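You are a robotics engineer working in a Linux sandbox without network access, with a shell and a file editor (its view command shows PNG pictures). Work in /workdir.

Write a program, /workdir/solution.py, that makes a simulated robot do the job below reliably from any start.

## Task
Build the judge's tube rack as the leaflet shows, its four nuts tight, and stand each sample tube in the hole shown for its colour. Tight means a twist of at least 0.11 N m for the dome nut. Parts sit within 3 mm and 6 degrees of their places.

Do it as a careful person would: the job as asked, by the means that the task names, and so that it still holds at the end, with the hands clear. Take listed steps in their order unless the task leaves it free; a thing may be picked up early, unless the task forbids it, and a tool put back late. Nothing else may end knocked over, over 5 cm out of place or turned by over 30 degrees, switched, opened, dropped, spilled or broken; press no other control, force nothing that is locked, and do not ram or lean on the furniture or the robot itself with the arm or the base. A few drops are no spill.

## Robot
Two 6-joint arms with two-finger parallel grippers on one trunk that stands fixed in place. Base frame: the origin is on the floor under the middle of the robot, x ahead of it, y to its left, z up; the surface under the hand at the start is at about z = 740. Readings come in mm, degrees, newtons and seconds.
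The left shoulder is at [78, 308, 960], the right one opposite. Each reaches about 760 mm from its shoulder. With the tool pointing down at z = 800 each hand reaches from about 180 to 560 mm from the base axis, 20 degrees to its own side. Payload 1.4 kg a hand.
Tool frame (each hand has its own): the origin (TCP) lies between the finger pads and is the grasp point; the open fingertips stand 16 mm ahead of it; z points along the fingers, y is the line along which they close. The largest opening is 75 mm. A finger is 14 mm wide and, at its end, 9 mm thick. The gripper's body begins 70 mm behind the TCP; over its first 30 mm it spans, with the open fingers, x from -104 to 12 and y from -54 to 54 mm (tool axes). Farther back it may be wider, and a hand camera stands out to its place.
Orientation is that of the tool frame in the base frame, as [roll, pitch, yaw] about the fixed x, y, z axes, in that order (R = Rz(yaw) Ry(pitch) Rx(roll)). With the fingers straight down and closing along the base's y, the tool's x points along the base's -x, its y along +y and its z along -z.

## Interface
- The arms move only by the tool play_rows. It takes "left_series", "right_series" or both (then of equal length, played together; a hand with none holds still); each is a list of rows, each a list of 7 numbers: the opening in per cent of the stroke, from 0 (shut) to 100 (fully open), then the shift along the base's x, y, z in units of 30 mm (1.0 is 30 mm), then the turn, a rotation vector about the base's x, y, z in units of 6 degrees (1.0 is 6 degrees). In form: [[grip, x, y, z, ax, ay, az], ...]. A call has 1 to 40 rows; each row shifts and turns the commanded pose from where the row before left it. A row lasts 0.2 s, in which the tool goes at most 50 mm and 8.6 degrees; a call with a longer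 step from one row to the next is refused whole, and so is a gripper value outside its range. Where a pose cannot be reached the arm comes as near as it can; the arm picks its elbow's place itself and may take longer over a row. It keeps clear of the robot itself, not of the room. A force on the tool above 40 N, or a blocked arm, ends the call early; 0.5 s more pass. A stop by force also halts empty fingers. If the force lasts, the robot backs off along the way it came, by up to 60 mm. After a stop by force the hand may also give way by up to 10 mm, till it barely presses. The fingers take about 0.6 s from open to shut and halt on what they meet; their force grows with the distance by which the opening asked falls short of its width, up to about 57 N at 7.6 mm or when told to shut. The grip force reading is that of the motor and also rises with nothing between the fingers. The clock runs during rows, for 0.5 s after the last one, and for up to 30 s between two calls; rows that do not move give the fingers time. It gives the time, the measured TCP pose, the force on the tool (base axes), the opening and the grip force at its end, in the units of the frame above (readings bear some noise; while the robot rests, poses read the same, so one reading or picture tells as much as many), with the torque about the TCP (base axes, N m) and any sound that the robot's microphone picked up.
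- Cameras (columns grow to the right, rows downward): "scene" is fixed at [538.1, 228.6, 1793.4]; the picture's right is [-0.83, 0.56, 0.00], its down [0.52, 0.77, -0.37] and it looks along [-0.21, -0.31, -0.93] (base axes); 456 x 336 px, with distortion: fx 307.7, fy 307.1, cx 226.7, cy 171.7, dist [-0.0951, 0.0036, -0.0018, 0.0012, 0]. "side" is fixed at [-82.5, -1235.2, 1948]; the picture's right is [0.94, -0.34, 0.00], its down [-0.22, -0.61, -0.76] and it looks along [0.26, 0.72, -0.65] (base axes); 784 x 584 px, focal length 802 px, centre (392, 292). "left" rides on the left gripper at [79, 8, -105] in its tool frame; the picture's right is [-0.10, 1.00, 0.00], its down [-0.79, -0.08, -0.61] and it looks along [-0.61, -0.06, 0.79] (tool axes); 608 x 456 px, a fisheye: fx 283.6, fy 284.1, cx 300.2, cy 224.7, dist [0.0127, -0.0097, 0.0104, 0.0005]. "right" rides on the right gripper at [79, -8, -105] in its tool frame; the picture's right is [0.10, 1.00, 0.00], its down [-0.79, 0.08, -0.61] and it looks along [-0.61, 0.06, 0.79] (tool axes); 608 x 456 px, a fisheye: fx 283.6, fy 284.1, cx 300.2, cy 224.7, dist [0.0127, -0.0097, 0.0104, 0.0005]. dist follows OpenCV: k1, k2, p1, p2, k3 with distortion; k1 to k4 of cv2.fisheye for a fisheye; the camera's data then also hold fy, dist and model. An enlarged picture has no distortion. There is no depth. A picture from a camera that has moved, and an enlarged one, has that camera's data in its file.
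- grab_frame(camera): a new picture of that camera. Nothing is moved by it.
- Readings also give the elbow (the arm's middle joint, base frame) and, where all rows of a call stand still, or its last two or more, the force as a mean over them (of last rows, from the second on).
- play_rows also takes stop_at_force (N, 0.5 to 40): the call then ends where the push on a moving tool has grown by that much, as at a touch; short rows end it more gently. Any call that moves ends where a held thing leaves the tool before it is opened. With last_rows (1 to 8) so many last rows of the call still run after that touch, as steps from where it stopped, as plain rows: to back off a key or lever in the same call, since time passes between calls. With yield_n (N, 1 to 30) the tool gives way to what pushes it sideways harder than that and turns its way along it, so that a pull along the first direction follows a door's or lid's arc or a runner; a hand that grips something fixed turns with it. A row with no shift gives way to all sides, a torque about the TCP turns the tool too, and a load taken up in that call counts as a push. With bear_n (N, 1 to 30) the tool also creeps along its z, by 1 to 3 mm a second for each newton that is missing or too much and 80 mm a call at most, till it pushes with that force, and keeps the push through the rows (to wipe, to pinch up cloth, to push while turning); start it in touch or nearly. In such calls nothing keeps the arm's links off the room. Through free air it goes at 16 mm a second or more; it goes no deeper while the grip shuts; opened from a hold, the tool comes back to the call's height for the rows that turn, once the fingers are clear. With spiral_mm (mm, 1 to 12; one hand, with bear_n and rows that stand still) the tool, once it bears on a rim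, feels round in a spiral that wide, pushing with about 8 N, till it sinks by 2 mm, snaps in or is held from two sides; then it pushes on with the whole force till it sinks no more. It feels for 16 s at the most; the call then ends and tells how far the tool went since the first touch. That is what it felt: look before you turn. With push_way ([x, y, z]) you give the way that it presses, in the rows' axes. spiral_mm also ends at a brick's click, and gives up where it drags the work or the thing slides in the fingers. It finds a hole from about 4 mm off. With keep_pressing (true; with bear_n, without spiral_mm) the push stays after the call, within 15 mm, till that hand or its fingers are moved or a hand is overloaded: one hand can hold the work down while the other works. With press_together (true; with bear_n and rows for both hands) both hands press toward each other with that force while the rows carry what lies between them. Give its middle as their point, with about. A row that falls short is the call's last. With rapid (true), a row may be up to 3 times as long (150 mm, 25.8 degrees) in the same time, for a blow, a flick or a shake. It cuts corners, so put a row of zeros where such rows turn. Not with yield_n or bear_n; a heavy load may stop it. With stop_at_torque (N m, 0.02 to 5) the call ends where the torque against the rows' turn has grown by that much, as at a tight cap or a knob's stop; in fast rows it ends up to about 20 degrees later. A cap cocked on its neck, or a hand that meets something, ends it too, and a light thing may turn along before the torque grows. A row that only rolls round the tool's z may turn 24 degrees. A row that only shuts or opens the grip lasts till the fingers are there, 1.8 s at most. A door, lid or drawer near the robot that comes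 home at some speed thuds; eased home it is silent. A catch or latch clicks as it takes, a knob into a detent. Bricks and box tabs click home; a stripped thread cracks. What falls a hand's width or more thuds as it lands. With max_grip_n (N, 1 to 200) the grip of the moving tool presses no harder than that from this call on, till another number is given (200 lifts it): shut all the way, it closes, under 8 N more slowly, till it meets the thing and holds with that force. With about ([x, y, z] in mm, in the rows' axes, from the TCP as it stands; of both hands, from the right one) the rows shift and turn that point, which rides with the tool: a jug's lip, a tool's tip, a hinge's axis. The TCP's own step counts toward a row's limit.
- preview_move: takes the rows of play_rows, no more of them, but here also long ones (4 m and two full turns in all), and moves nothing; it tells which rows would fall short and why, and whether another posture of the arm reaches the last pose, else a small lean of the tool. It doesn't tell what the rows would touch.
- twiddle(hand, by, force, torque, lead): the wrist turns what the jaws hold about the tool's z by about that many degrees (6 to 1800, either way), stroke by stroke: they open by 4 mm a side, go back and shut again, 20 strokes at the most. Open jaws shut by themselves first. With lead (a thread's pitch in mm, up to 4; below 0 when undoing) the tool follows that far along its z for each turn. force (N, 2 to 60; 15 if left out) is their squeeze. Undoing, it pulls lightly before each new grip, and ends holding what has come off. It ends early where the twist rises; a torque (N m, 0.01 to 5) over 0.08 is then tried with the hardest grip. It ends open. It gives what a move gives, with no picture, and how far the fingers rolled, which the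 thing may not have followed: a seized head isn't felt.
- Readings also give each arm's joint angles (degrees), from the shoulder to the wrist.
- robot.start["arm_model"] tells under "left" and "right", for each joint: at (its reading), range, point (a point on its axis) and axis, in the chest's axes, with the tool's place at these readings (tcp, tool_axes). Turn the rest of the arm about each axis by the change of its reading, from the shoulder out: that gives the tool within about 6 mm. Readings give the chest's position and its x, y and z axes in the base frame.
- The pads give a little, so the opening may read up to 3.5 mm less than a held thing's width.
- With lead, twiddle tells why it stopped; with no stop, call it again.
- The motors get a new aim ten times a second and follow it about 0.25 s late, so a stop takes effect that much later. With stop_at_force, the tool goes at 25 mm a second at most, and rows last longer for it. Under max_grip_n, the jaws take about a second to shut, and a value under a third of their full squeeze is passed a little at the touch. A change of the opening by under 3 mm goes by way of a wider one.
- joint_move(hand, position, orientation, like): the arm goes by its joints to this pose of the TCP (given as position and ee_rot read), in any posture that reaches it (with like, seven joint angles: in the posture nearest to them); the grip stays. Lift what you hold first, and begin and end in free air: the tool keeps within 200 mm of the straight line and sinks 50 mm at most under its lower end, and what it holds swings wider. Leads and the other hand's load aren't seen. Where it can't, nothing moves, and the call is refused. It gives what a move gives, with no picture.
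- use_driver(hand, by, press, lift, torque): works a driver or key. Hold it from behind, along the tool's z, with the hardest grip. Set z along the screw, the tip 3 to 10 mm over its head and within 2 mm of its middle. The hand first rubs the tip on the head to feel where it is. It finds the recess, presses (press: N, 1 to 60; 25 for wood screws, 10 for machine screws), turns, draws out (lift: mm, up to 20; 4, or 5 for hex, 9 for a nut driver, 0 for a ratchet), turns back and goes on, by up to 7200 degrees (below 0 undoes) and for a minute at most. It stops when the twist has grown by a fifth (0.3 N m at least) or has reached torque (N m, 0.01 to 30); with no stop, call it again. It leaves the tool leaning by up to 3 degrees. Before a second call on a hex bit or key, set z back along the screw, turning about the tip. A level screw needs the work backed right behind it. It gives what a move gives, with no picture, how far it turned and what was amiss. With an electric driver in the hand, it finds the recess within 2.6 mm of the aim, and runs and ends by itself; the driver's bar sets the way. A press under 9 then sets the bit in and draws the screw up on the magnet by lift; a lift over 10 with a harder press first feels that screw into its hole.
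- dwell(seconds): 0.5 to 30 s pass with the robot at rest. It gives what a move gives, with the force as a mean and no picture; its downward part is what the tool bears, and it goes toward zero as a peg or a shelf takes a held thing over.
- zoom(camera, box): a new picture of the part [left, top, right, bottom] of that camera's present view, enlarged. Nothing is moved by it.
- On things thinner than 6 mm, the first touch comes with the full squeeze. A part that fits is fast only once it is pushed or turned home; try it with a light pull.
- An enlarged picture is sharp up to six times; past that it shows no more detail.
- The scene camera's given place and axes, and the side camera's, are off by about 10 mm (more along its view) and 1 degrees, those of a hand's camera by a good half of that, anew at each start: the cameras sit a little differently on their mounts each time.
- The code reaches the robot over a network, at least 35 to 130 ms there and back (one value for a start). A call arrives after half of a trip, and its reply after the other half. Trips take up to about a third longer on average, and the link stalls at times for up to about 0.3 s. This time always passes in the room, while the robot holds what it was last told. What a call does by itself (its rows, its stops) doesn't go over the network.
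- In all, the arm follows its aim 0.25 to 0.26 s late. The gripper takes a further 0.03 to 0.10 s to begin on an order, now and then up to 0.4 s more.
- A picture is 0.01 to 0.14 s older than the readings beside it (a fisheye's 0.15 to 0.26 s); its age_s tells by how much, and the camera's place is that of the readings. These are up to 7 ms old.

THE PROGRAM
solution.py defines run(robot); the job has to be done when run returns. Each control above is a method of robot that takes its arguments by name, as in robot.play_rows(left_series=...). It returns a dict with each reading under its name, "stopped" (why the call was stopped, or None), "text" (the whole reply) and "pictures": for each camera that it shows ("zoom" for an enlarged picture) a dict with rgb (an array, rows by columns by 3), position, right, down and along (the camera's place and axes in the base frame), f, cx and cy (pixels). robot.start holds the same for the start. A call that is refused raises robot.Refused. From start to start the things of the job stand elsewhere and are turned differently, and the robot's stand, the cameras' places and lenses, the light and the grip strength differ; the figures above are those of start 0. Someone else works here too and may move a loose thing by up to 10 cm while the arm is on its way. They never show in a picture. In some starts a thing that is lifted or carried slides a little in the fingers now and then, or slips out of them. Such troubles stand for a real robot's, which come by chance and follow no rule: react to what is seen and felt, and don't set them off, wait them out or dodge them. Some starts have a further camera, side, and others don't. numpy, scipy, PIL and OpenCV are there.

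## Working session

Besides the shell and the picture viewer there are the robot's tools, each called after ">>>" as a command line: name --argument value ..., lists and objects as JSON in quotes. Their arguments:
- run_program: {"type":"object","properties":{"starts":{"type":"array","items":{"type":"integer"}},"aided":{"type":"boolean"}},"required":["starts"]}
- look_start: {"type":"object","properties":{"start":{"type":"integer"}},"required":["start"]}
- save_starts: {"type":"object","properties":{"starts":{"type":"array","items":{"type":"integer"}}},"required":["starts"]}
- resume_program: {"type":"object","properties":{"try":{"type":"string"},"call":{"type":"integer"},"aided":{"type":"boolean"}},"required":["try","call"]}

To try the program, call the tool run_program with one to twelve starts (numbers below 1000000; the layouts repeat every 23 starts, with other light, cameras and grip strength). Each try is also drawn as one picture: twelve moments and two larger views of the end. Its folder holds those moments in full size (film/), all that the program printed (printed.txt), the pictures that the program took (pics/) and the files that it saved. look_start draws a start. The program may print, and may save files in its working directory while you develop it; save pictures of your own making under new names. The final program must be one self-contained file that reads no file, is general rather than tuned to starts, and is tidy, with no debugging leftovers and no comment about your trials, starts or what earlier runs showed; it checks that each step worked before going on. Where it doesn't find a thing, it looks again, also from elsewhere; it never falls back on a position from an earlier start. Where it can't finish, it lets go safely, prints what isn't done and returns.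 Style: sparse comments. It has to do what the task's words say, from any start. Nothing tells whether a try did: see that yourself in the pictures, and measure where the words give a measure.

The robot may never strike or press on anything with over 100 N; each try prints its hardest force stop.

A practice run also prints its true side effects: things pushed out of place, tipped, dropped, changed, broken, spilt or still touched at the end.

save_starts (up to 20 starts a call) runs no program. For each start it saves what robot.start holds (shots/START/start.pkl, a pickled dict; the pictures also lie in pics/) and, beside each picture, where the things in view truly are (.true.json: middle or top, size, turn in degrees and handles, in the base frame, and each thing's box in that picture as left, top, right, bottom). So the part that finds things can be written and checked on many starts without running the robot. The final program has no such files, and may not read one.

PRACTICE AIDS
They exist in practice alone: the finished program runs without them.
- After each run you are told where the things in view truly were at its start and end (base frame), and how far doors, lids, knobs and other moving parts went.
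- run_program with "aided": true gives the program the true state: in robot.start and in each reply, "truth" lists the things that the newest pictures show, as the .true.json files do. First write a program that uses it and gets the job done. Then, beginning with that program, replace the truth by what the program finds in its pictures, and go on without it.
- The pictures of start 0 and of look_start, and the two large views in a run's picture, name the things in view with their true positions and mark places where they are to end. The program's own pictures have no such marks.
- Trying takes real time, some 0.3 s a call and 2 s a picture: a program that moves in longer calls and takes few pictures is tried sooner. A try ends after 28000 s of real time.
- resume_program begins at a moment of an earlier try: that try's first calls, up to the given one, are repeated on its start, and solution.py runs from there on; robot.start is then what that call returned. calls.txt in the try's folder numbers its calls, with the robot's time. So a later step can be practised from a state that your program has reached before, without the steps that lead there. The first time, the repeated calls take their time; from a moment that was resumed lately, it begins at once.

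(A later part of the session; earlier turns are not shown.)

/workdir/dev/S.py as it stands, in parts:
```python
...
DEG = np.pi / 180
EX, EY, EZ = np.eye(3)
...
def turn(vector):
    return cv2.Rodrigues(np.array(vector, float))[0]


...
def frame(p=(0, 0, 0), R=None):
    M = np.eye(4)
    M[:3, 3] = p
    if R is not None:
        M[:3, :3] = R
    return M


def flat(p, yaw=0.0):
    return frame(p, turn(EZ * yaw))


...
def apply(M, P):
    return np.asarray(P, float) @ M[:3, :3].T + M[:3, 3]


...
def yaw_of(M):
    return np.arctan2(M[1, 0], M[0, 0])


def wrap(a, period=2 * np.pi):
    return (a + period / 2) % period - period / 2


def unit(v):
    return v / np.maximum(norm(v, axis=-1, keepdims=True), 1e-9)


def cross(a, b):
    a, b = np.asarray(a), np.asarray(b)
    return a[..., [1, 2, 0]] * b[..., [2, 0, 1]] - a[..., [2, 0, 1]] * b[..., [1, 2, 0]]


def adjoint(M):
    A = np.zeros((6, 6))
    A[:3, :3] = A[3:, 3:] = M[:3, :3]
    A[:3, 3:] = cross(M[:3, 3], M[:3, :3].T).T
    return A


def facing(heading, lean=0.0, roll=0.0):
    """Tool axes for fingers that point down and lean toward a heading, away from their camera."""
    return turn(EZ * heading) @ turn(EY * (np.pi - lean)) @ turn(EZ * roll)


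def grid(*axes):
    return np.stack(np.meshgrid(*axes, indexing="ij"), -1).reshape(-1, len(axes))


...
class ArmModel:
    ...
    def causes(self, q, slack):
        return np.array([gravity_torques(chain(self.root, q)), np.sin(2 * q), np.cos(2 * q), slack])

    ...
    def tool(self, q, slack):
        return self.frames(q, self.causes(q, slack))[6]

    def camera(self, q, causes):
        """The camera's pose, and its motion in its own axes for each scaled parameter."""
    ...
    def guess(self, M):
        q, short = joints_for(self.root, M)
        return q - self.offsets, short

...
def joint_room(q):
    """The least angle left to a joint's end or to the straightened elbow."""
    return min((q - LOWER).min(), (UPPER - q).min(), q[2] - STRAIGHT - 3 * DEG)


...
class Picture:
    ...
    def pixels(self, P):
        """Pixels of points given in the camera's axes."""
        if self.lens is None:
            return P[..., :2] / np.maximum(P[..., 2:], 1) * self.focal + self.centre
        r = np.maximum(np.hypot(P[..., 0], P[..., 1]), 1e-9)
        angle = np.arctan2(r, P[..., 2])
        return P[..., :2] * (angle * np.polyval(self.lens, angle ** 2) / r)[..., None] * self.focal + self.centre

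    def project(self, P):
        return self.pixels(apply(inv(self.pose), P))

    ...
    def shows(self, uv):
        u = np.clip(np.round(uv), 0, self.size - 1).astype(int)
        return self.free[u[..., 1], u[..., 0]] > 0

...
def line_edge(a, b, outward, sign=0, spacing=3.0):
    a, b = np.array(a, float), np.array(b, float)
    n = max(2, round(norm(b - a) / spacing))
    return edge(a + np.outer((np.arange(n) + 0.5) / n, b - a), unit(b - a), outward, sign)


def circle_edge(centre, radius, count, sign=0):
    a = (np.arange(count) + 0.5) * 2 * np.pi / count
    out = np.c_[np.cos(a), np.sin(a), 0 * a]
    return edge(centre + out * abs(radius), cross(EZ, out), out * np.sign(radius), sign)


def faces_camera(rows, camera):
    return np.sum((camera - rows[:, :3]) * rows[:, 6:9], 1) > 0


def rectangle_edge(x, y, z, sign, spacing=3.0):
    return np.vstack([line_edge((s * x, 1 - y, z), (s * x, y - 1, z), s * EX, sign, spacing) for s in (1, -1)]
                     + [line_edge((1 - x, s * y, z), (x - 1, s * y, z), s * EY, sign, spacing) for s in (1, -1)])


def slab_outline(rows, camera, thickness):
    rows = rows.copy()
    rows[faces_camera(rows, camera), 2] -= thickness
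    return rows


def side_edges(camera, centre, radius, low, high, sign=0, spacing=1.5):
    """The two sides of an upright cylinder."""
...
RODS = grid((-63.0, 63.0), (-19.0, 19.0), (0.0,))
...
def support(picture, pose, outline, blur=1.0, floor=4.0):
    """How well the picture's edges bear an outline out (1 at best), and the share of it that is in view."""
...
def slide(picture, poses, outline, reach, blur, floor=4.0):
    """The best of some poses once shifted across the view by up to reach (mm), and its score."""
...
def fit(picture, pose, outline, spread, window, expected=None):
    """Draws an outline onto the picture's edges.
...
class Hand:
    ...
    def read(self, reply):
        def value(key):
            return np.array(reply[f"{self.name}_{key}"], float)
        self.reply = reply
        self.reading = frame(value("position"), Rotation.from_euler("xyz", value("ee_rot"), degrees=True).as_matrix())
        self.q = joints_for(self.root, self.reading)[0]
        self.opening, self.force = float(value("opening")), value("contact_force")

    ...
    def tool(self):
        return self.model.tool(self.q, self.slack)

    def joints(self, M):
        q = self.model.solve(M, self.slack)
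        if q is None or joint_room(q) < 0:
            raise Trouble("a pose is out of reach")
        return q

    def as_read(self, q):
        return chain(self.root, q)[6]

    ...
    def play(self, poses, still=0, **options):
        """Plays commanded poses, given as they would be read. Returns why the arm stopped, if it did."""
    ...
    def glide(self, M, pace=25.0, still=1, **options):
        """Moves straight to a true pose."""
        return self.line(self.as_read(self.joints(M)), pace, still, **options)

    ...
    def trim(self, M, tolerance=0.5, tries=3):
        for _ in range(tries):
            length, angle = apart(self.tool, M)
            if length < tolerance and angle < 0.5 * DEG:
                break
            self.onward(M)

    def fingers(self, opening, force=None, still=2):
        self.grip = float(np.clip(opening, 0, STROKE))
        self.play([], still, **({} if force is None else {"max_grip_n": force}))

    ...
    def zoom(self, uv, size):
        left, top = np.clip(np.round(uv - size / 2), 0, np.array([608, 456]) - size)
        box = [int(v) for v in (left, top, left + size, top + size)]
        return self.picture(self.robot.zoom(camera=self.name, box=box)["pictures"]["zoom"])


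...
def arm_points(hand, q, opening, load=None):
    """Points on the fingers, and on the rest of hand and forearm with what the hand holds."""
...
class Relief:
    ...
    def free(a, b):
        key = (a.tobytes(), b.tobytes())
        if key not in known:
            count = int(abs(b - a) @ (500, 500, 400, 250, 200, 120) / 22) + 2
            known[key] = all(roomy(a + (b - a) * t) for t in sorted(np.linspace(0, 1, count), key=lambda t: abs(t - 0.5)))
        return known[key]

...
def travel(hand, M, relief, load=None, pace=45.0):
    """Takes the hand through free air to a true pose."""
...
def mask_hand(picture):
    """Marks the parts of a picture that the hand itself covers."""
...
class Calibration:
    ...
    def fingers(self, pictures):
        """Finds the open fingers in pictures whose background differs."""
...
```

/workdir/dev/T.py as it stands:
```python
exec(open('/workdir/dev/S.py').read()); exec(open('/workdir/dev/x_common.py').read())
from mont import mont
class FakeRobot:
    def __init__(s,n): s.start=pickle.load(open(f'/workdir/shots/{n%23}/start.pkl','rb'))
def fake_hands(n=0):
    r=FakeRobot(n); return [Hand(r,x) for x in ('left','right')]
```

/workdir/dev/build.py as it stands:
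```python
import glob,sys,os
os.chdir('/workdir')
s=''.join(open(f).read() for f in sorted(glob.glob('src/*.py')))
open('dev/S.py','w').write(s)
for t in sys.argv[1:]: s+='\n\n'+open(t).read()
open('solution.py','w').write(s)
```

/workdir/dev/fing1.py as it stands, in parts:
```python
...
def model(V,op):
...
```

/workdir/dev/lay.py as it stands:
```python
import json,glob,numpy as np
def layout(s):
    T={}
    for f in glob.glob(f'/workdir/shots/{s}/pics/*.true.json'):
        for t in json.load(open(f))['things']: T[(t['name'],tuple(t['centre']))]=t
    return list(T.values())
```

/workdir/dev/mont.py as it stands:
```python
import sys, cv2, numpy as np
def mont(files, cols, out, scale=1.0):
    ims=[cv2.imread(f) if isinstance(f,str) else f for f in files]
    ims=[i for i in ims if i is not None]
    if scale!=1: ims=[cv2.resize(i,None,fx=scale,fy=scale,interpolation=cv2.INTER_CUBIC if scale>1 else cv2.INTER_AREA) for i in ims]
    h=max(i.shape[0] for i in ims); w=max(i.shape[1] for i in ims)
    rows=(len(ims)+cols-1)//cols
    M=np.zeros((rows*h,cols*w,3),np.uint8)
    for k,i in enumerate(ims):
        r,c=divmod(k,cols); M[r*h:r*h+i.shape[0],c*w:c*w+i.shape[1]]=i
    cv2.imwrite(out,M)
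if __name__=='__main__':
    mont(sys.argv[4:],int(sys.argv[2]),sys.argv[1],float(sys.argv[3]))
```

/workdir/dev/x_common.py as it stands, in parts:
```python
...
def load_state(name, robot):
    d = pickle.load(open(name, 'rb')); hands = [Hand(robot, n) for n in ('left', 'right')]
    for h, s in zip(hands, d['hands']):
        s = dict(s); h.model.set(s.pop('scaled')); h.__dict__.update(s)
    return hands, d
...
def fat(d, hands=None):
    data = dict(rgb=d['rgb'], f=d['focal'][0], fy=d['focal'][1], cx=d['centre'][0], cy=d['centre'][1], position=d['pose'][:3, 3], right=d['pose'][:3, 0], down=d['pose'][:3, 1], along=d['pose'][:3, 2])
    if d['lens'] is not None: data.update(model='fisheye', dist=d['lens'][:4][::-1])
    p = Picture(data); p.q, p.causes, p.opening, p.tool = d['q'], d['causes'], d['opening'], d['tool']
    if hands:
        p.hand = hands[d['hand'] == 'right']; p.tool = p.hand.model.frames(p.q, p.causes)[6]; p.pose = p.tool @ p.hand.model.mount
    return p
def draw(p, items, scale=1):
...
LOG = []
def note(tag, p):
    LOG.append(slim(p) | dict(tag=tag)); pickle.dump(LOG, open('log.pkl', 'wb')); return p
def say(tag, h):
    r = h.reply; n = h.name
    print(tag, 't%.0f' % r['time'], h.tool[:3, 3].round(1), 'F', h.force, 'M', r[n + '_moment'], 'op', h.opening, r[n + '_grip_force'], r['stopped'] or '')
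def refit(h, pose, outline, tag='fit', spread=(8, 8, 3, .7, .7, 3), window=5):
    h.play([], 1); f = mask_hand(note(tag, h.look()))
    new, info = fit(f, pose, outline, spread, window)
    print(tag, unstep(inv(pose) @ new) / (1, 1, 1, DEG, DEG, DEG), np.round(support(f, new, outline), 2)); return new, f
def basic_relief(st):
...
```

View /workdir/dev/m.png

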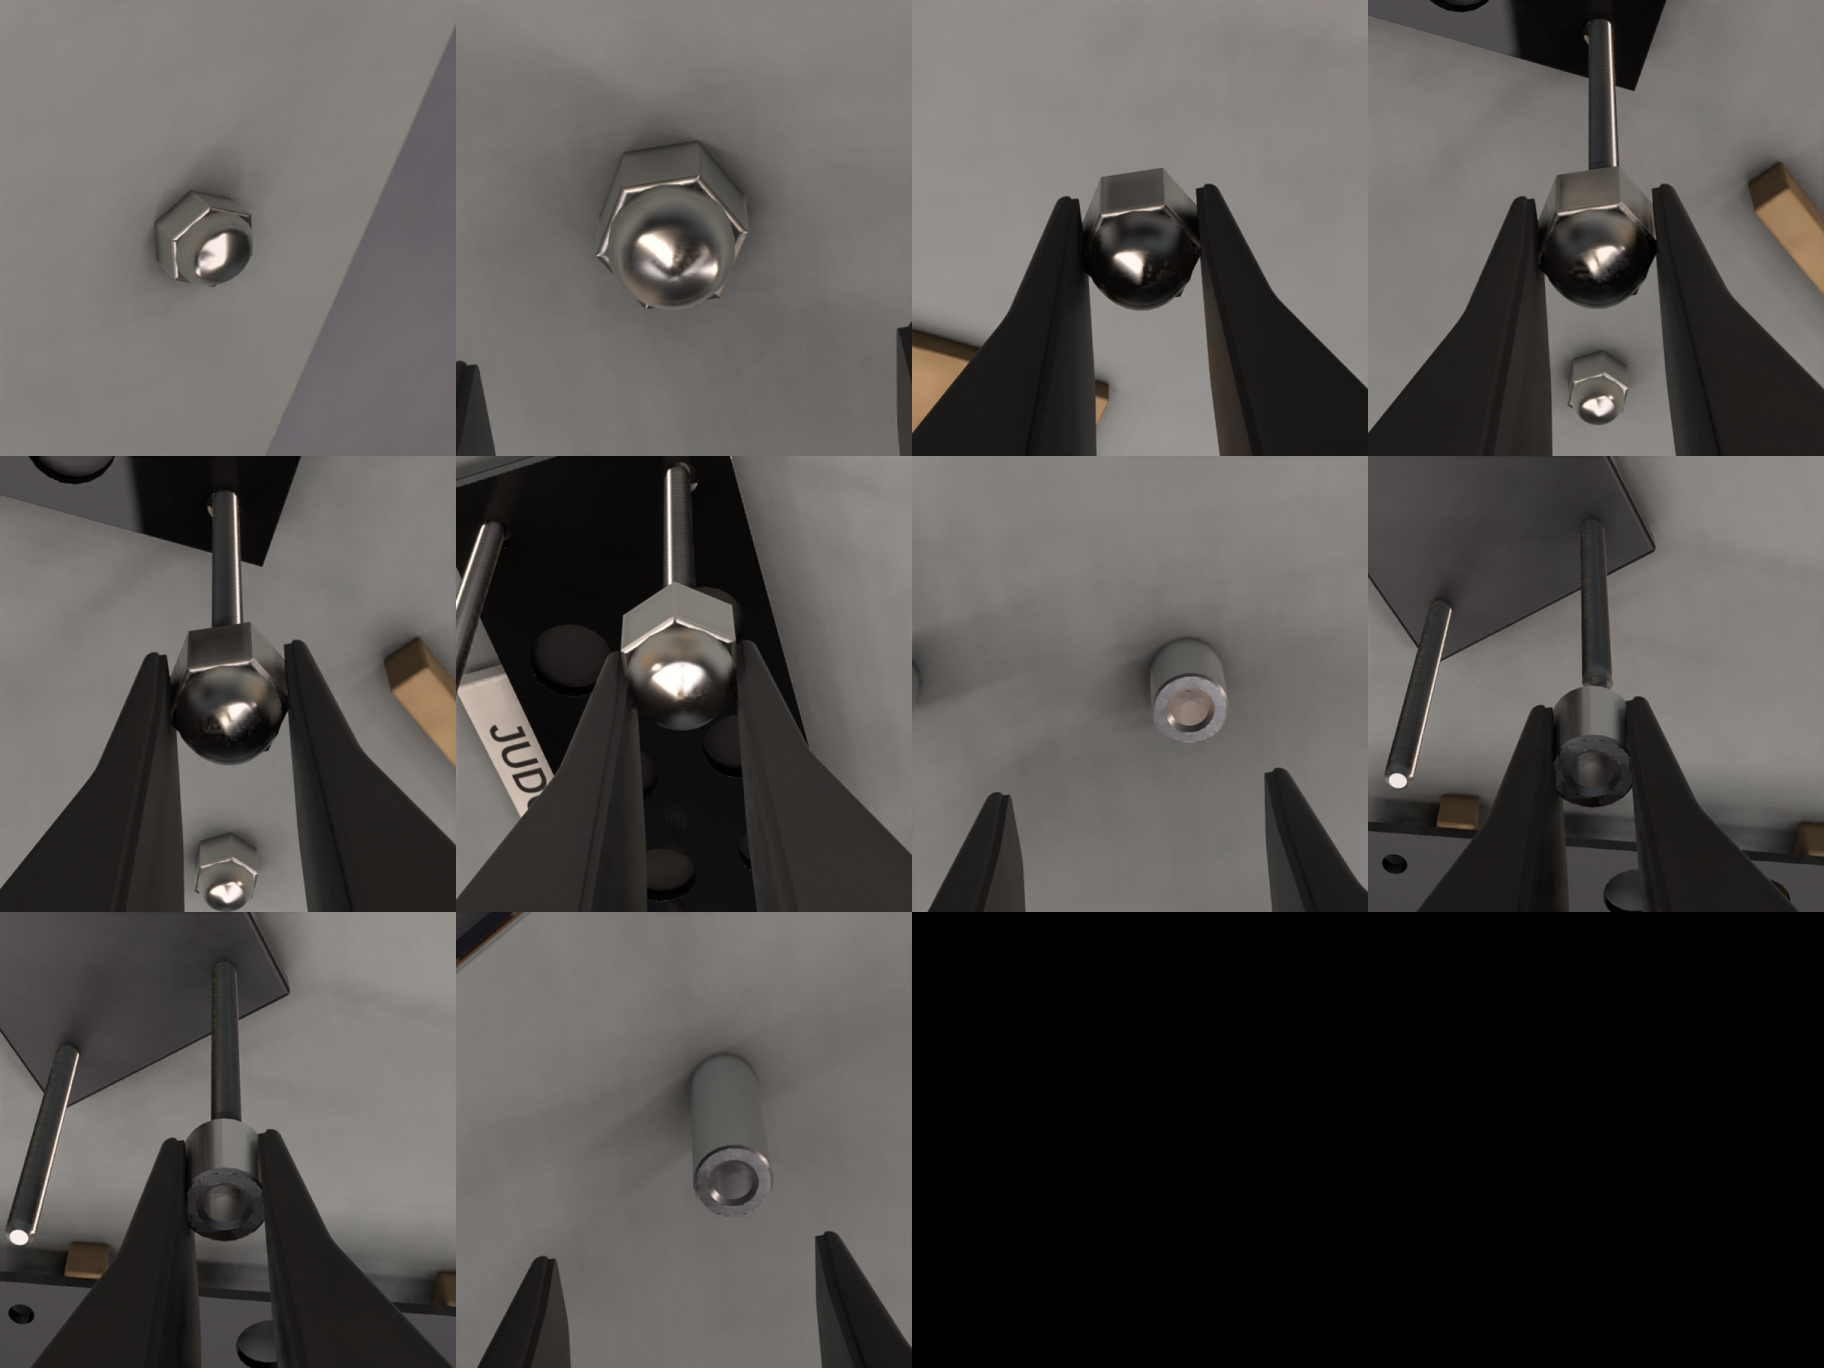

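```bash
cd /workdir/dev; cat > t_parts.py <<'EOF'
from T import *
from scipy.optimize import minimize
def spacer_outline(camera, length, ring=5.6, bore=3.8, r=6):
    rows = [side_edges(camera, np.zeros(3), r, 1, length - 1, 0, length / 9)]
    for z, open_end in ((0, camera[2] < -10), (length, camera[2] > length + 10)):
        rim = circle_edge(EZ * z, r if not open_end else ring, 24)
        rows += [rim, circle_edge(EZ * z, -bore, 14)] if open_end else [rim[faces_camera(rim, camera)]]
    return np.vstack(rows)
def nut_outline(camera, R=8.85, H=10.5, ball=7.1, zc=12):
    a = np.arange(6) * 60 * DEG
    corners = np.c_[np.cos(a), np.sin(a), 0 * a] * R
    outs = unit(corners + np.roll(corners, -1, 0))
    seen = outs @ camera > R * .866
    rows = []
    for i, (p, q, out) in enumerate(zip(corners, np.roll(corners, -1, 0), outs)):
        rows += [line_edge(p + EZ * z, q + EZ * z, out, 0, 1.8) for z, end in ((0, camera[2] < 0), (H, camera[2] > H)) if end or seen[i]]
        if seen[i] or seen[i - 1]: rows.append(line_edge(p + EZ, p + EZ * (H - 1), unit(p), 0, 2.5))
    rows = np.vstack(rows); centre = EZ * zc
    rays = unit(camera - rows[:, :3]); d = centre - rows[:, :3]
    rows = rows[(np.sum(d * rays, 1) < 0) | (norm(cross(d, rays), axis=1) > ball)]
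    view = unit(camera - centre); u = unit(cross(view, EZ + (1e-3, 0, 0)))
    dome = circle_edge(np.zeros(3), ball, 30); A = np.array([u, cross(view, u), view])
    dome[:, :9] = (dome[:, :9].reshape(-1, 3) @ A).reshape(-1, 9); dome[:, :3] += centre
    return np.vstack([rows, dome[dome[:, 2] > H + .5]])
if __name__=='__main__':
    L13={d['tag']:d for d in pickle.load(open('../runs/013_start1/log.pkl','rb'))}; L14=pickle.load(open('../runs/014_start1/log.pkl','rb'))
    L10=pickle.load(open('../runs/010_start1/log.pkl','rb'))
    ims=[]; pics=[]
    for d,held in ((L13['nut side'],0),(L13['nut'],0),(L13['held'],1),(L14[1],1),(L14[3],1),(L14[4],1)):
        p=fat(d)
        if held: mask_hand(p)
        c=apply(p.tool,(0,0,19.5)) if held else np.array([286,379,740.])
        pose,sc=slide(p,[flat(c,a*DEG) for a in range(0,60,6)],nut_outline,9,2.5)
        pose,info=fit(p,pose,nut_outline,(4,4,4,.1,.1,10),6)
        print(d['tag'],round(sc,2),np.round(support(p,pose,nut_outline,1.5),2),pose[:3,3],(inv(p.tool)@pose)[:3,3],wrap(yaw_of(pose)-yaw_of(p.tool),60*DEG)/DEG)
        ims.append(draw(p,[(pose,nut_outline)])[120:480,130:490]); pics.append((p,pose))
    for d,held,ln,xy in ((L10[1],0,14,(313,214)),(L10[3],1,14,0),(L10[5],1,14,0),(L10[13],0,38,(293,168)),(L10[15],1,38,0)):
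        p=fat(d); o=lambda c:spacer_outline(c,ln)
        if held: mask_hand(p)
        c=apply(p.tool,(0,0,19 if ln==14 else 36)) if held else np.array([*xy,740.])
        pose,sc=slide(p,[flat(c)],o,9,2.5)
        pose,info=fit(p,pose,o,(4,4,4,.1,.1,.1),6)
        print(d['tag'],round(sc,2),np.round(support(p,pose,o,1.5),2),pose[:3,3],(inv(p.tool)@pose)[:3,3])
        ims.append(draw(p,[(pose,o)])[120:480,130:490])
    mont(ims,4,'m.png',1.3)
EOF
python3 t_parts.py
```

```text
nut side 0.68 [0.81 1.  ] [285.02 377.6  740.2 ] [-17.7  113.66 131.47] 13.609636313363588
nut 0.59 [0.77 1.  ] [285.66 377.75 740.17] [ 0.43 -1.34 59.54] -26.264957779640472
held 0.53 [0.88 0.64] [285.84 379.47 837.06] [-1.23  0.24 21.4 ] -26.812185319417413
over 0.48 [0.82 0.64] [423.73  19.76 830.43] [-0.76  0.24 21.13] -26.735861819326423
on 0.5 [0.86 0.64] [425.87  19.17 813.66] [-0.77  0.24 21.29] -26.724862091700032
tw 0.57 [0.83 0.71] [423.48  17.37 812.93] [ 4.67  0.13 21.74] 1.7424164646486058
above z 0.81 [0.87 1.  ] [314.67 220.91 740.94] [ 1.75  8.77 58.39]
held z 0.26 [0.64 0.52] [320.56 220.45 865.83] [-2.18  0.05 24.47]
over z 0.28 [0.65 0.46] [403.18  51.08 831.9 ] [ 1.03  0.41 18.92]
above z 0.71 [0.76 1.  ] [295.56 174.6  740.59] [ 3.63  7.73 75.58]
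held z 0.33 [0.55 0.58] [298.28 180.49 873.27] [ 3.73  0.28 35.42]
```

View /workdir/dev/m.png

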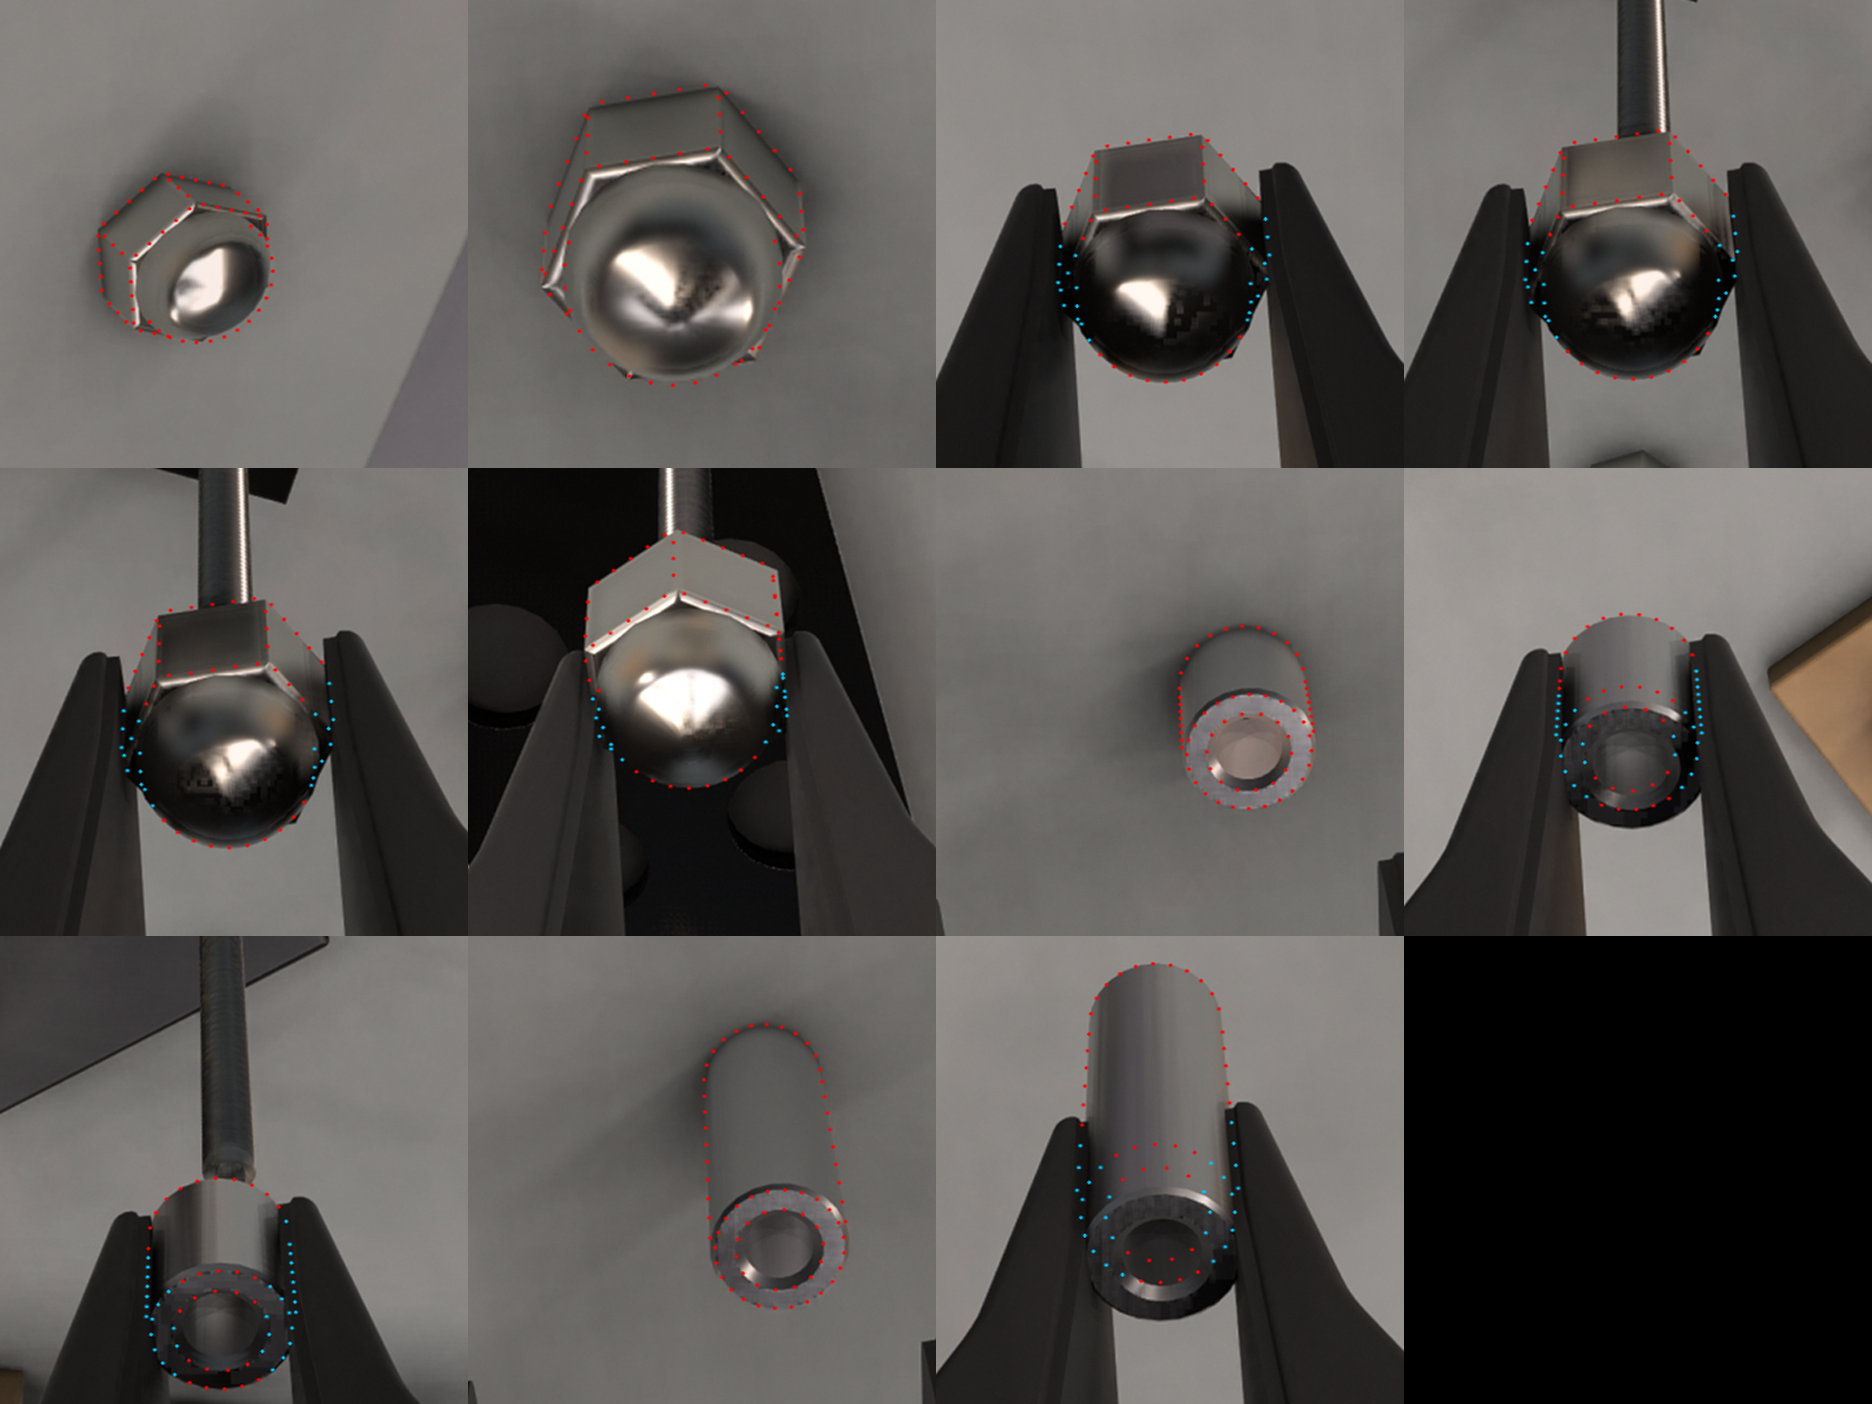

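```bash
cd /workdir && python3 - <<'EOF'
src=open('dev/t_parts.py').read()
open('dev/x_parts.py','w').write(src[src.index('def spacer_outline'):src.index("if __name__")])
EOF
cat > dev/x_h.py <<'EOF'
def tip_outline(cam):
    return np.vstack([side_edges(cam, np.zeros(3), 2.45, -30, -2, 0, 2), circle_edge(np.zeros(3), 1.3, 10)])
def run(robot):
    hands, st = load_state('/workdir/runs/013_start1/state0.pkl', robot); L, R = hands
    h = L; relief = basic_relief(st)
    near, far, base = [M for k, M in st['marks']]
    rod = RODS[1]; held = frame((-.8, .24, 21.2), turn(EY * np.pi))
    tip = apply(base, rod + EZ * 68)
    over = lambda z, a: frame(tip + EZ * z, turn(EZ * a * DEG)) @ inv(held)
    tipzoom = lambda tag, size=110: mask_hand(note(tag, h.zoom(f.pixels(apply(inv(h.model.mount), (0, 0, 22))), size)))
    travel(h, over(35, 20), relief); h.glide(over(16, 20)); h.trim(over(16, 20))
    outline = lambda cam: np.vstack([slab_outline(rectangle_edge(74, 29, 4, 1), cam, 12)] + [side_edges(cam, c, 2.45, 6, 56, 0, 4) for c in RODS])
    def both(tag):
        z = tipzoom(tag)
        pose, _ = slide(z, [z.tool @ held @ flat((0, 0, 0), a * DEG) for a in range(0, 60, 6)], nut_outline, 4, 2.5)
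        pose, _ = fit(z, pose, nut_outline, (3, 3, 1.5, 2, 2, 10), 6)
        t, _ = fit(z, frame(tip), tip_outline, (3, 3, .3, .1, .1, .1), 14)
        print(tag, 'nut in hand', (inv(z.tool) @ pose)[:3, 3], 'nut-tip', z.tool[:3, :3].T @ (pose[:3, 3] - tip), 'tip moved', z.tool[:3, :3].T @ (t[:3, 3] - tip), 'tilt', pose[:2, 2] / DEG)
        cv2.imwrite(f'z_{len(LOG):02d}_{tag}.png', draw(z, [(pose, nut_outline), (t, tip_outline)]))
        return t[:3, 3]
    def arc(a, b, z0, z1, per=8):
        n = int(np.ceil(abs(b - a) / per))
        return [h.as_read(h.joints(over(z0 + (z1 - z0) * t, a + (b - a) * t))) for t in np.arange(1, n + 1) / n]
    for a in (20, -70, 20):
        if a != 20 or len(LOG): h.play(arc(20 if a != 20 else -70, a, 16, 16), 1); h.trim(over(16, a))
        base, f = refit(h, base, outline); tip = apply(base, rod + EZ * 68); print(tip); tip = both('hover'); print(tip)
    h.trim(over(3, 20), .3, 5)
    for z in range(1, -13, -2):
        h.play([frame(h.aim[:3, 3] - 2 * EZ, h.aim[:3, :3])], 3); print(z, (h.tool @ held)[:3, 3] - tip, h.force)
        if z in (-3, -7, -11): both('down')
    z = (h.tool @ held)[2, 3] - tip[2]
    h.play(arc(20, 19, z - 2, z - 2), 3); both('eased')
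    h.fingers(20, still=4); both('loose'); h.fingers(0, 20); say('shut', h); both('shut')
    h.play(arc(19, -140, z - 3, z - 3), 2); say('turned', h); print((h.tool @ held)[:3, 3] - tip); both('turned')
    h.fingers(20, still=4); both('loose'); h.fingers(0, 20); say('shut', h)
    for k in range(4):
        h.play([frame(h.aim[:3, 3] + 3 * EZ, h.aim[:3, :3])], 3); print('pull', (h.tool @ held)[:3, 3] - tip, h.force)
    both('pulled')
EOF
python3 dev/build.py dev/x_common.py dev/x_parts.py dev/x_h.py
```

```text
(no output)
```

>>> resume_program --try "013_start1" --call 158

```text
start 1: the program ran to its end; ended at 264 s after 52 calls; force stops 0; side effects: none; picture: runs/018_start1/film.png
truly, at the start (base frame, mm): rack base middle [352.0, 1.0, 779.0], turned -148.0 degrees; short spacer middle [483.0, 324.0, 755.0], turned 112.0 degrees; long spacer middle [293.0, 168.0, 759.0], turned -58.0 degrees; short spacer middle [601.0, 416.0, 747.0], turned -83.0 degrees; long spacer middle [317.0, 287.0, 759.0], turned -167.0 degrees; short spacer middle [313.0, 214.0, 747.0], turned -167.0 degrees; long spacer middle [396.0, 205.0, 767.0], turned 69.0 degrees; short spacer middle [675.0, 289.0, 747.0], turned -85.0 degrees; long spacer middle [618.0, 201.0, 759.0], turned -26.0 degrees; holed acrylic plate middle [508.0, 63.0, 756.0], turned -92.0 degrees; holed acrylic plate middle [598.0, 60.0, 756.0], turned -92.0 degrees; blue-capped sample tube middle [363.0, -178.0, 802.0], turned -68.0 degrees; blue-capped sample tube middle [333.0, -238.0, 802.0], turned -68.0 degrees; green-capped sample tube middle [300.0, -155.0, 802.0], turned -68.0 degrees; green-capped sample tube middle [379.0, -220.0, 802.0], turned -68.0 degrees;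 yellow-capped sample tube middle [346.0, -136.0, 802.0], turned -68.0 degrees
truly, at the end (base frame, mm): rack base middle [352.0, 1.0, 779.0], turned -148.0 degrees; short spacer middle [483.0, 324.0, 755.0], turned 112.0 degrees; long spacer middle [293.0, 168.0, 759.0], turned -58.0 degrees; short spacer middle [601.0, 416.0, 747.0], turned -83.0 degrees; long spacer middle [317.0, 287.0, 759.0], turned -167.0 degrees; short spacer middle [313.0, 214.0, 747.0], turned -167.0 degrees; long spacer middle [396.0, 205.0, 767.0], turned 69.0 degrees; short spacer middle [675.0, 289.0, 747.0], turned -85.0 degrees; long spacer middle [618.0, 201.0, 759.0], turned -26.0 degrees; holed acrylic plate middle [357.0, -5.0, 753.0], turned -148.0 degrees; holed acrylic plate middle [597.0, 59.0, 756.0], turned -92.0 degrees; blue-capped sample tube middle [363.0, -178.0, 802.0], turned -68.0 degrees; blue-capped sample tube middle [333.0, -239.0, 802.0], turned -68.0 degrees; green-capped sample tube middle [300.0, -155.0, 802.0], turned -68.0 degrees; green-capped sample tube middle [379.0, -220.0, 802.0], turned -68.0 degrees; yellow-capped sample tube middle [346.0, -136.0, 802.0], turned -68.0 degrees
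fit [-1.47  0.06  1.97  0.53 -0.14  0.4 ] [0.76 0.62]
[424.71  21.   820.99]
hover nut in hand [-1.32  0.31 21.87] nut-tip [  1.14  -1.51 -13.44] tip moved [0.41 0.17 0.06] tilt [0.69 1.28]
[424.27  21.02 820.92]
fit [-0.61 -0.77 -1.92 -0.47  0.53 -0.06] [0.81 1.  ]
[424.6   21.1  819.48]
hover nut in hand [-1.43  0.18 22.31] nut-tip [ -0.24  -0.93 -15.81] tip moved [ 0.05 -0.38  0.01] tilt [ 0.75 -1.03]
[424.23  21.01 819.47]
fit [ 2.78  1.19  2.05  0.55 -0.48 -0.08] [0.77 0.62]
[423.06  19.34 821.17]
hover nut in hand [-1.36  0.33 21.88] nut-tip [ -2.41   1.4  -13.83] tip moved [-0.12  0.11  0.02] tilt [0.7  1.05]
[423.13  19.48 821.15]
1 [-0.    0.15  1.28] [ 3.6 -2.1 -0.6]
-1 [ 0.1  -0.34  0.45] [ 1.1 -1.3 -0.2]
-3 [ 0.32 -0.33 -1.86] [ 1.9 -1.4  0.5]
down nut in hand [-1.35  0.31 21.92] nut-tip [-0.73 -0.35  2.58] tip moved [0.64 0.15 0.05] tilt [0.48 1.27]
-5 [ 0.68 -0.85 -2.97] [-1.   0.9  0.7]
-7 [ 0.69 -0.54 -5.07] [-0.5  0.8  1.6]
down nut in hand [-1.18  0.25 21.77] nut-tip [-0.82 -0.71  5.64] tip moved [0.13 0.48 0.02] tilt [0.55 1.72]
-9 [ 0.89 -0.23 -5.56] [ 2.4 -0.8  4.1]
-11 [ 0.48 -0.78 -5.99] [ 6.3 -3.3  8.3]
down nut in hand [-1.31  0.3  21.83] nut-tip [-0.68 -0.8   6.63] tip moved [0.29 0.41 0.01] tilt [0.35 1.48]
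eased nut in hand [-1.19  0.26 21.72] nut-tip [ 0.07 -0.33  5.92] tip moved [0.11 0.42 0.02] tilt [0.83 1.59]
loose nut in hand [-0.41  3.2  22.08] nut-tip [1.17 3.43 8.89] tip moved [-1.05  0.52  0.06] tilt [0.19 0.06]
shut t249 [422.1  18.8 835.7] F [-3.4  1.9 -0.4] M [-0.01, 0.01, 0.03] op 0.7 0.2 
shut nut in hand [ 1.27 -1.66 22.34] nut-tip [ 2.48 -1.98  7.83] tip moved [-1.08  0.56 -0.  ] tilt [ 0.17 -0.17]
turned t255 [424.2  20.5 835.6] F [ 2.4 -2.9  1.4] M [0.06, -0.01, 0.04] op 0.7 0.0 
[ 0.86  0.37 -6.74]
turned nut in hand [ 1.97  2.65 23.07] nut-tip [3.61 2.65 8.62] tip moved [0.09 0.58 0.  ] tilt [-0.3   0.39]
loose nut in hand [ 1.76  0.1  22.91] nut-tip [ 2.09 -0.91  9.35] tip moved [ 0.77 -0.08  0.01] tilt [0.42 0.3 ]
shut t258 [423.7  18.6 835.8] F [ 0.3 -0.3  1.3] M [0.05, -0.03, -0.04] op 0.3 0.0 
pull [-0.02 -0.83 -5.43] [-0.8 -0.1 -1.1]
pull [-0.08 -0.39 -3.95] [ 0.9 -1.  -1.3]
pull [-0.2  -0.61 -1.44] [ 0.4 -0.2 -1.4]
pull [-0.45 -0.    1.99] [ 0.8 -0.7 -2. ]
pulled nut in hand [ 1.99  2.25 23.11] nut-tip [ 2.46  1.73 -0.08] tip moved [1.28 1.04 0.  ] tilt [0.41 0.22]
```

```bash
cd /workdir/runs/018_start1; python3 ../../dev/mont.py ../../dev/m.png 4 0.75 $(ls z_*.png | head -8)
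```

```text
(no output)
```

View /workdir/dev/m.png

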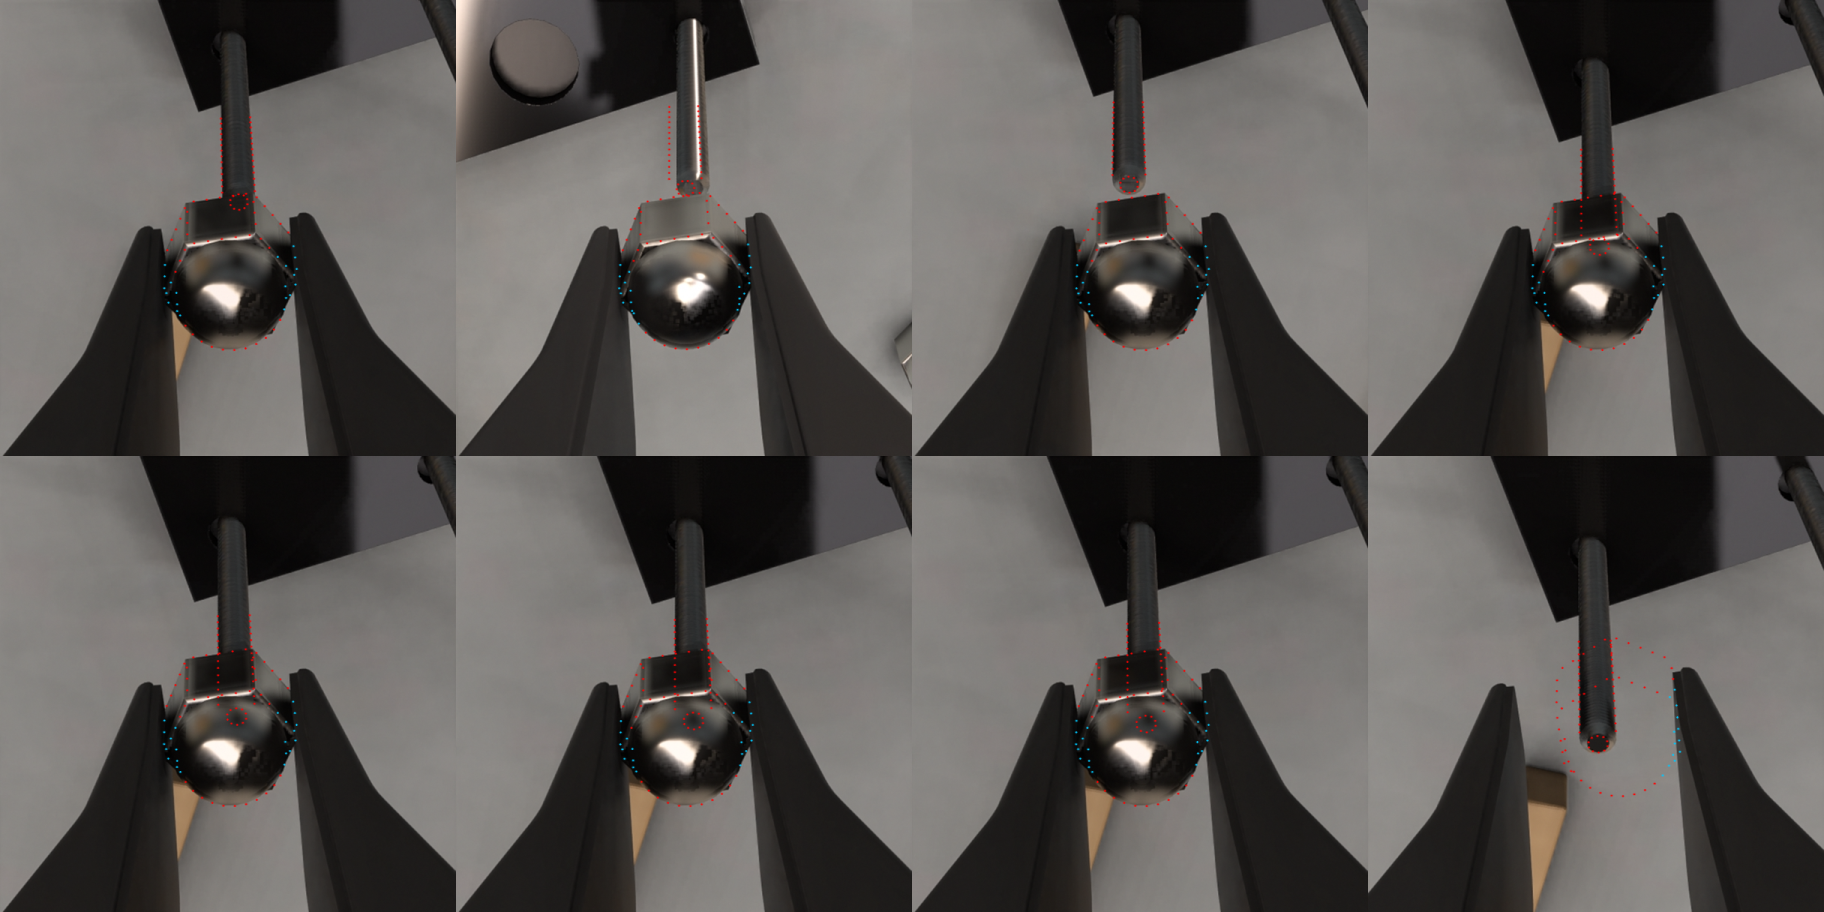

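```bash
cd /workdir
cd dev; cat > t_views.py <<'EOF'
from T import *
from lay import layout
hands=fake_hands(); rng=np.random.default_rng(1)
probe=fat(pickle.load(open('../runs/009_start1/log.pkl','rb'))['log'][0]); probe.opening=75
G=grid(np.arange(230,790,35.),np.arange(-500,580,35.),(745.,))
imp=np.where(G[:,1]>-260,1,.35)*(np.minimum(norm(G[:,:2]-(60,300),axis=1),norm(G[:,:2]-(60,-300),axis=1))<770)
marks=[[flat((*t['centre'][:2],755),t['yaw']*DEG) for t in layout(s) if 'plate' in t['name'] or 'base' in t['name']] for s in range(23)]
MP=np.array([[apply(M,RODS*1.25) for M in m] for m in marks])
cands=[]
free0=probe.free.copy()
for h in hands:
    probe.free=free0.copy(); probe.tool=np.eye(4); probe.pose=h.model.mount; mask_hand(probe)
    n=0
    while n<1500:
        v=np.array([rng.uniform(230,600),h.side*rng.uniform(-160,480),rng.uniform(925,1020),rng.uniform(-110,110),rng.uniform(-25,50),rng.uniform(-35,35)])
        v=np.round(v/ (10,10,5,5,5,5))*(10,10,5,5,5,5)
        M=frame(v[:3],facing(*v[3:]*DEG)); q,short=h.model.guess(M)
        if short>-10 or joint_room(q)<12*DEG or q[2]>128*DEG: continue
        P=np.vstack(arm_points(h,q,75))
        if P[:,2].min()<905 or P[:,0].max()>630 or (P[:,1]*h.side).min()<-230 or P[P[:,0]<190,2].min(initial=2000)<945: continue
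        probe.pose=M@h.model.mount; eye=probe.pose[:3,3]
        d=G-eye; r=norm(d,axis=1); res=probe.shows(probe.project(G))*np.minimum(1,(330/r)**2*np.sqrt(-d[:,2]/r))
        dirs=unit(d)[:,:2]
        ms=probe.shows(probe.project(MP.reshape(-1,3))).reshape(23,3,4).all(2)*np.minimum(1,(350/norm(MP.mean(2)-eye,axis=2))**3)
        cam,J=h.model.camera(q,h.model.causes(q,np.zeros(6)))
        cands.append(dict(h=h.name,v=v,q=q,res=res,dirs=dirs,ms=ms,J=J,cam=cam)); n+=1
pickle.dump((G,imp,cands),open('cands.pkl','wb'))
EOF
time python3 t_views.py
cat > t_views2.py <<'EOF'
from T import *
G,imp,cands=pickle.load(open('cands.pkl','rb')); hands=fake_hands()
# calibration information: one landmark set, typical
LM=[np.array(p,float) for p in ((530,-30,755),(620,-40,755),(400,-80,755))]
def info(c):
    H=np.zeros((66+9,66+9))
    for k,p in enumerate(LM):
        w=c['ms'][:,k].mean()
        M=frame(p); ex=inv(c['cam'])@M; J=np.zeros((6,75)); J[:,:66]=-adjoint(inv(ex))@c['J']; J[:,66+3*k:69+3*k]=np.eye(6)[:,[0,1,5]]
        ray=unit(p-c['cam'][:3,3]); C=np.zeros((6,6)); C[:3,:3]=.6**2*np.eye(3)+1.5**2*np.outer(ray,ray); C[3:,3:]=np.diag([.8,.6,.25])**2*DEG**2
        H+=w*J.T@inv(C)@J
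    return H
W={}
for h in hands:
    rows=[]
    for pos,hd,ln in (((380,0,830),-40,0),((380,0,830),-130,0),((380,0,830),40,0),((330,350,750),10,0),((500,200,750),0,20),((700,200,750),-9,52),((400,0,790),-40,52),((650,-20,760),-30,45),((400,100,930),-20,30)):
        q=h.model.guess(frame((pos[0],pos[1]*h.side,pos[2]),facing(hd*h.side*DEG,ln*DEG)))[0]; cam,J=h.model.camera(q,h.model.causes(q,np.zeros(6)))
        J[:,36:42]=0; T_=cam@inv(h.model.mount); A=np.kron(np.eye(2),T_[:3,:3])@adjoint(h.model.mount)@J
        rows.append(A*np.array([.3,.3,1,250,250,60])[:,None])
    W[h.name]=np.vstack(rows)
for c in cands: c['H']=info(c)
def base_H():
    H=np.diag(np.r_[np.ones(66),np.tile([1e-2,1e-2,300],3)]); H[36:39,36:39]+=np.eye(3)*40; return H
def cal_cost(H,n): return np.sqrt(np.sum(W[n]@inv(H)[:66,:66]*W[n])/9)
def cover(S0,S1,S2):
    spread=np.maximum(S2-np.sum(S1**2,1)/np.maximum(S0,1e-6),0)
    return np.sum(imp*(np.exp(-S0/2.5)+.7*np.exp(-spread/.6)))/imp.sum()
def total(ch):
    S0=sum(c['res'] for c in ch); S1=sum(c['res'][:,None]*c['dirs'] for c in ch); S2=sum(c['res']*np.sum(c['dirs']**2,1) for c in ch)
    cc=[cal_cost(base_H()+sum(c['H'] for c in ch if c['h']==n),n) for n in W]
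    mk=np.mean([np.exp(-sum(c['ms'] for c in ch if c['h']==n)/1.5).mean() for n in W])
    return cover(S0,S1,S2),cc,mk
def cost(ch):
    a,cc,mk=total(ch); return 6*a+.5*sum(cc)+2*mk
rng=np.random.default_rng(0); N=14
pool={n:[c for c in cands if c['h']==n] for n in W}
ch=[pool[n][i] for n in W for i in range(N)]; best=cost(ch); t0=time.time()
while time.time()-t0<150:
    i=rng.integers(2*N); t=list(ch); t[i]=pool[ch[i]['h']][rng.integers(1500)]; c=cost(t)
    if c<best: best,ch=c,t
print(best,total(ch))
for h in hands:
    L=[c for c in ch if c['h']==h.name]; park=h.model.guess(frame((270,470*h.side,990),facing(h.side*30*DEG)))[0]
    d=lambda a,b: np.max(abs(a-b)*(1.3,1.3,1,1,1,1))
    Q=[park]+[c['q'] for c in L]; o=list(range(len(Q)))+[0]
    for _ in range(20000):
        i,j=sorted(rng.integers(1,len(Q),2))
        if d(Q[o[i-1]],Q[o[j]])+d(Q[o[i]],Q[o[j+1]])<d(Q[o[i-1]],Q[o[i]])+d(Q[o[j]],Q[o[j+1]]): o[i:j+1]=o[i:j+1][::-1]
    print(h.name,[tuple(int(x) for x in L[k-1]['v']) for k in o[1:-1]])
S0=sum(c['res'] for c in ch); print(np.round(S0.reshape(16,-1)[::2,::2],0).astype(int))
EOF
time OMP_NUM_THREADS=1 python3 t_views2.py
```

```text
3.8930359608807135 (np.float64(0.15266584041606557), [np.float64(2.8324190780149494), np.float64(2.8615394549836695)], np.float64(0.06503082594250532))
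left [(340, 140, 950, 50, -15, 20), (270, 160, 960, -15, 25, -20), (250, -50, 925, 0, 25, -5), (470, -90, 955, 0, 35, -30), (530, 50, 930, 10, 30, 15), (460, 80, 985, -60, 25, 0), (500, 180, 945, -35, 50, 30), (550, 70, 940, -60, 40, 35), (390, 320, 965, -90, -20, 25), (530, 440, 955, -30, 20, 15), (490, 430, 925, -45, 40, 5), (330, 460, 965, -65, 5, 15), (320, 460, 960, -35, 25, 30), (230, 460, 945, -20, 40, -5)]
right [(490, 40, 950, 25, 30, 30), (420, 40, 955, -10, 30, -35), (380, 30, 1020, 30, 25, 10), (260, 30, 945, -5, 30, -25), (270, -110, 935, 0, 30, 15), (360, 10, 935, 55, 45, 15), (560, -140, 940, 65, 45, -30), (510, -320, 1000, 55, 35, -35), (510, -260, 940, 75, 40, -5), (420, -190, 940, 90, 25, -20), (470, -310, 930, 85, -20, -30), (440, -470, 930, 65, 15, -5), (360, -470, 950, 30, 50, -15), (470, -330, 935, 65, 35, 25)]
[[ 2  2  2  4  5  5  5  6  5  5  5  6  6  4  4  2]
 [ 2  3  4  5  7  7  9  9  7  8  8  8  6  6  5  4]
 [ 3  3  5  6  8  8  9  9 12  9  9  8  7  6  5  4]
 [ 3  4  5  6  9 10  9 12 12  9  7  7  8  6  5  4]
 [ 3  4  5  6  8 12 13 13 12  9  8  7  7  7  5  3]
 [ 2  5  5  7  9 10 11 11 11  9  7  6  6  6  5  4]
 [ 2  3  5  6  7  8  9  9  9  7  6  5  5  5  4  4]
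 [ 2  3  4  6  5  6  7  7  6  6  6  4  4  3  3  3]]
real	0m9.499s
user	0m9.072s
sys	0m0.436s

real	2m35.557s
user	2m34.541s
sys	0m0.444s
```

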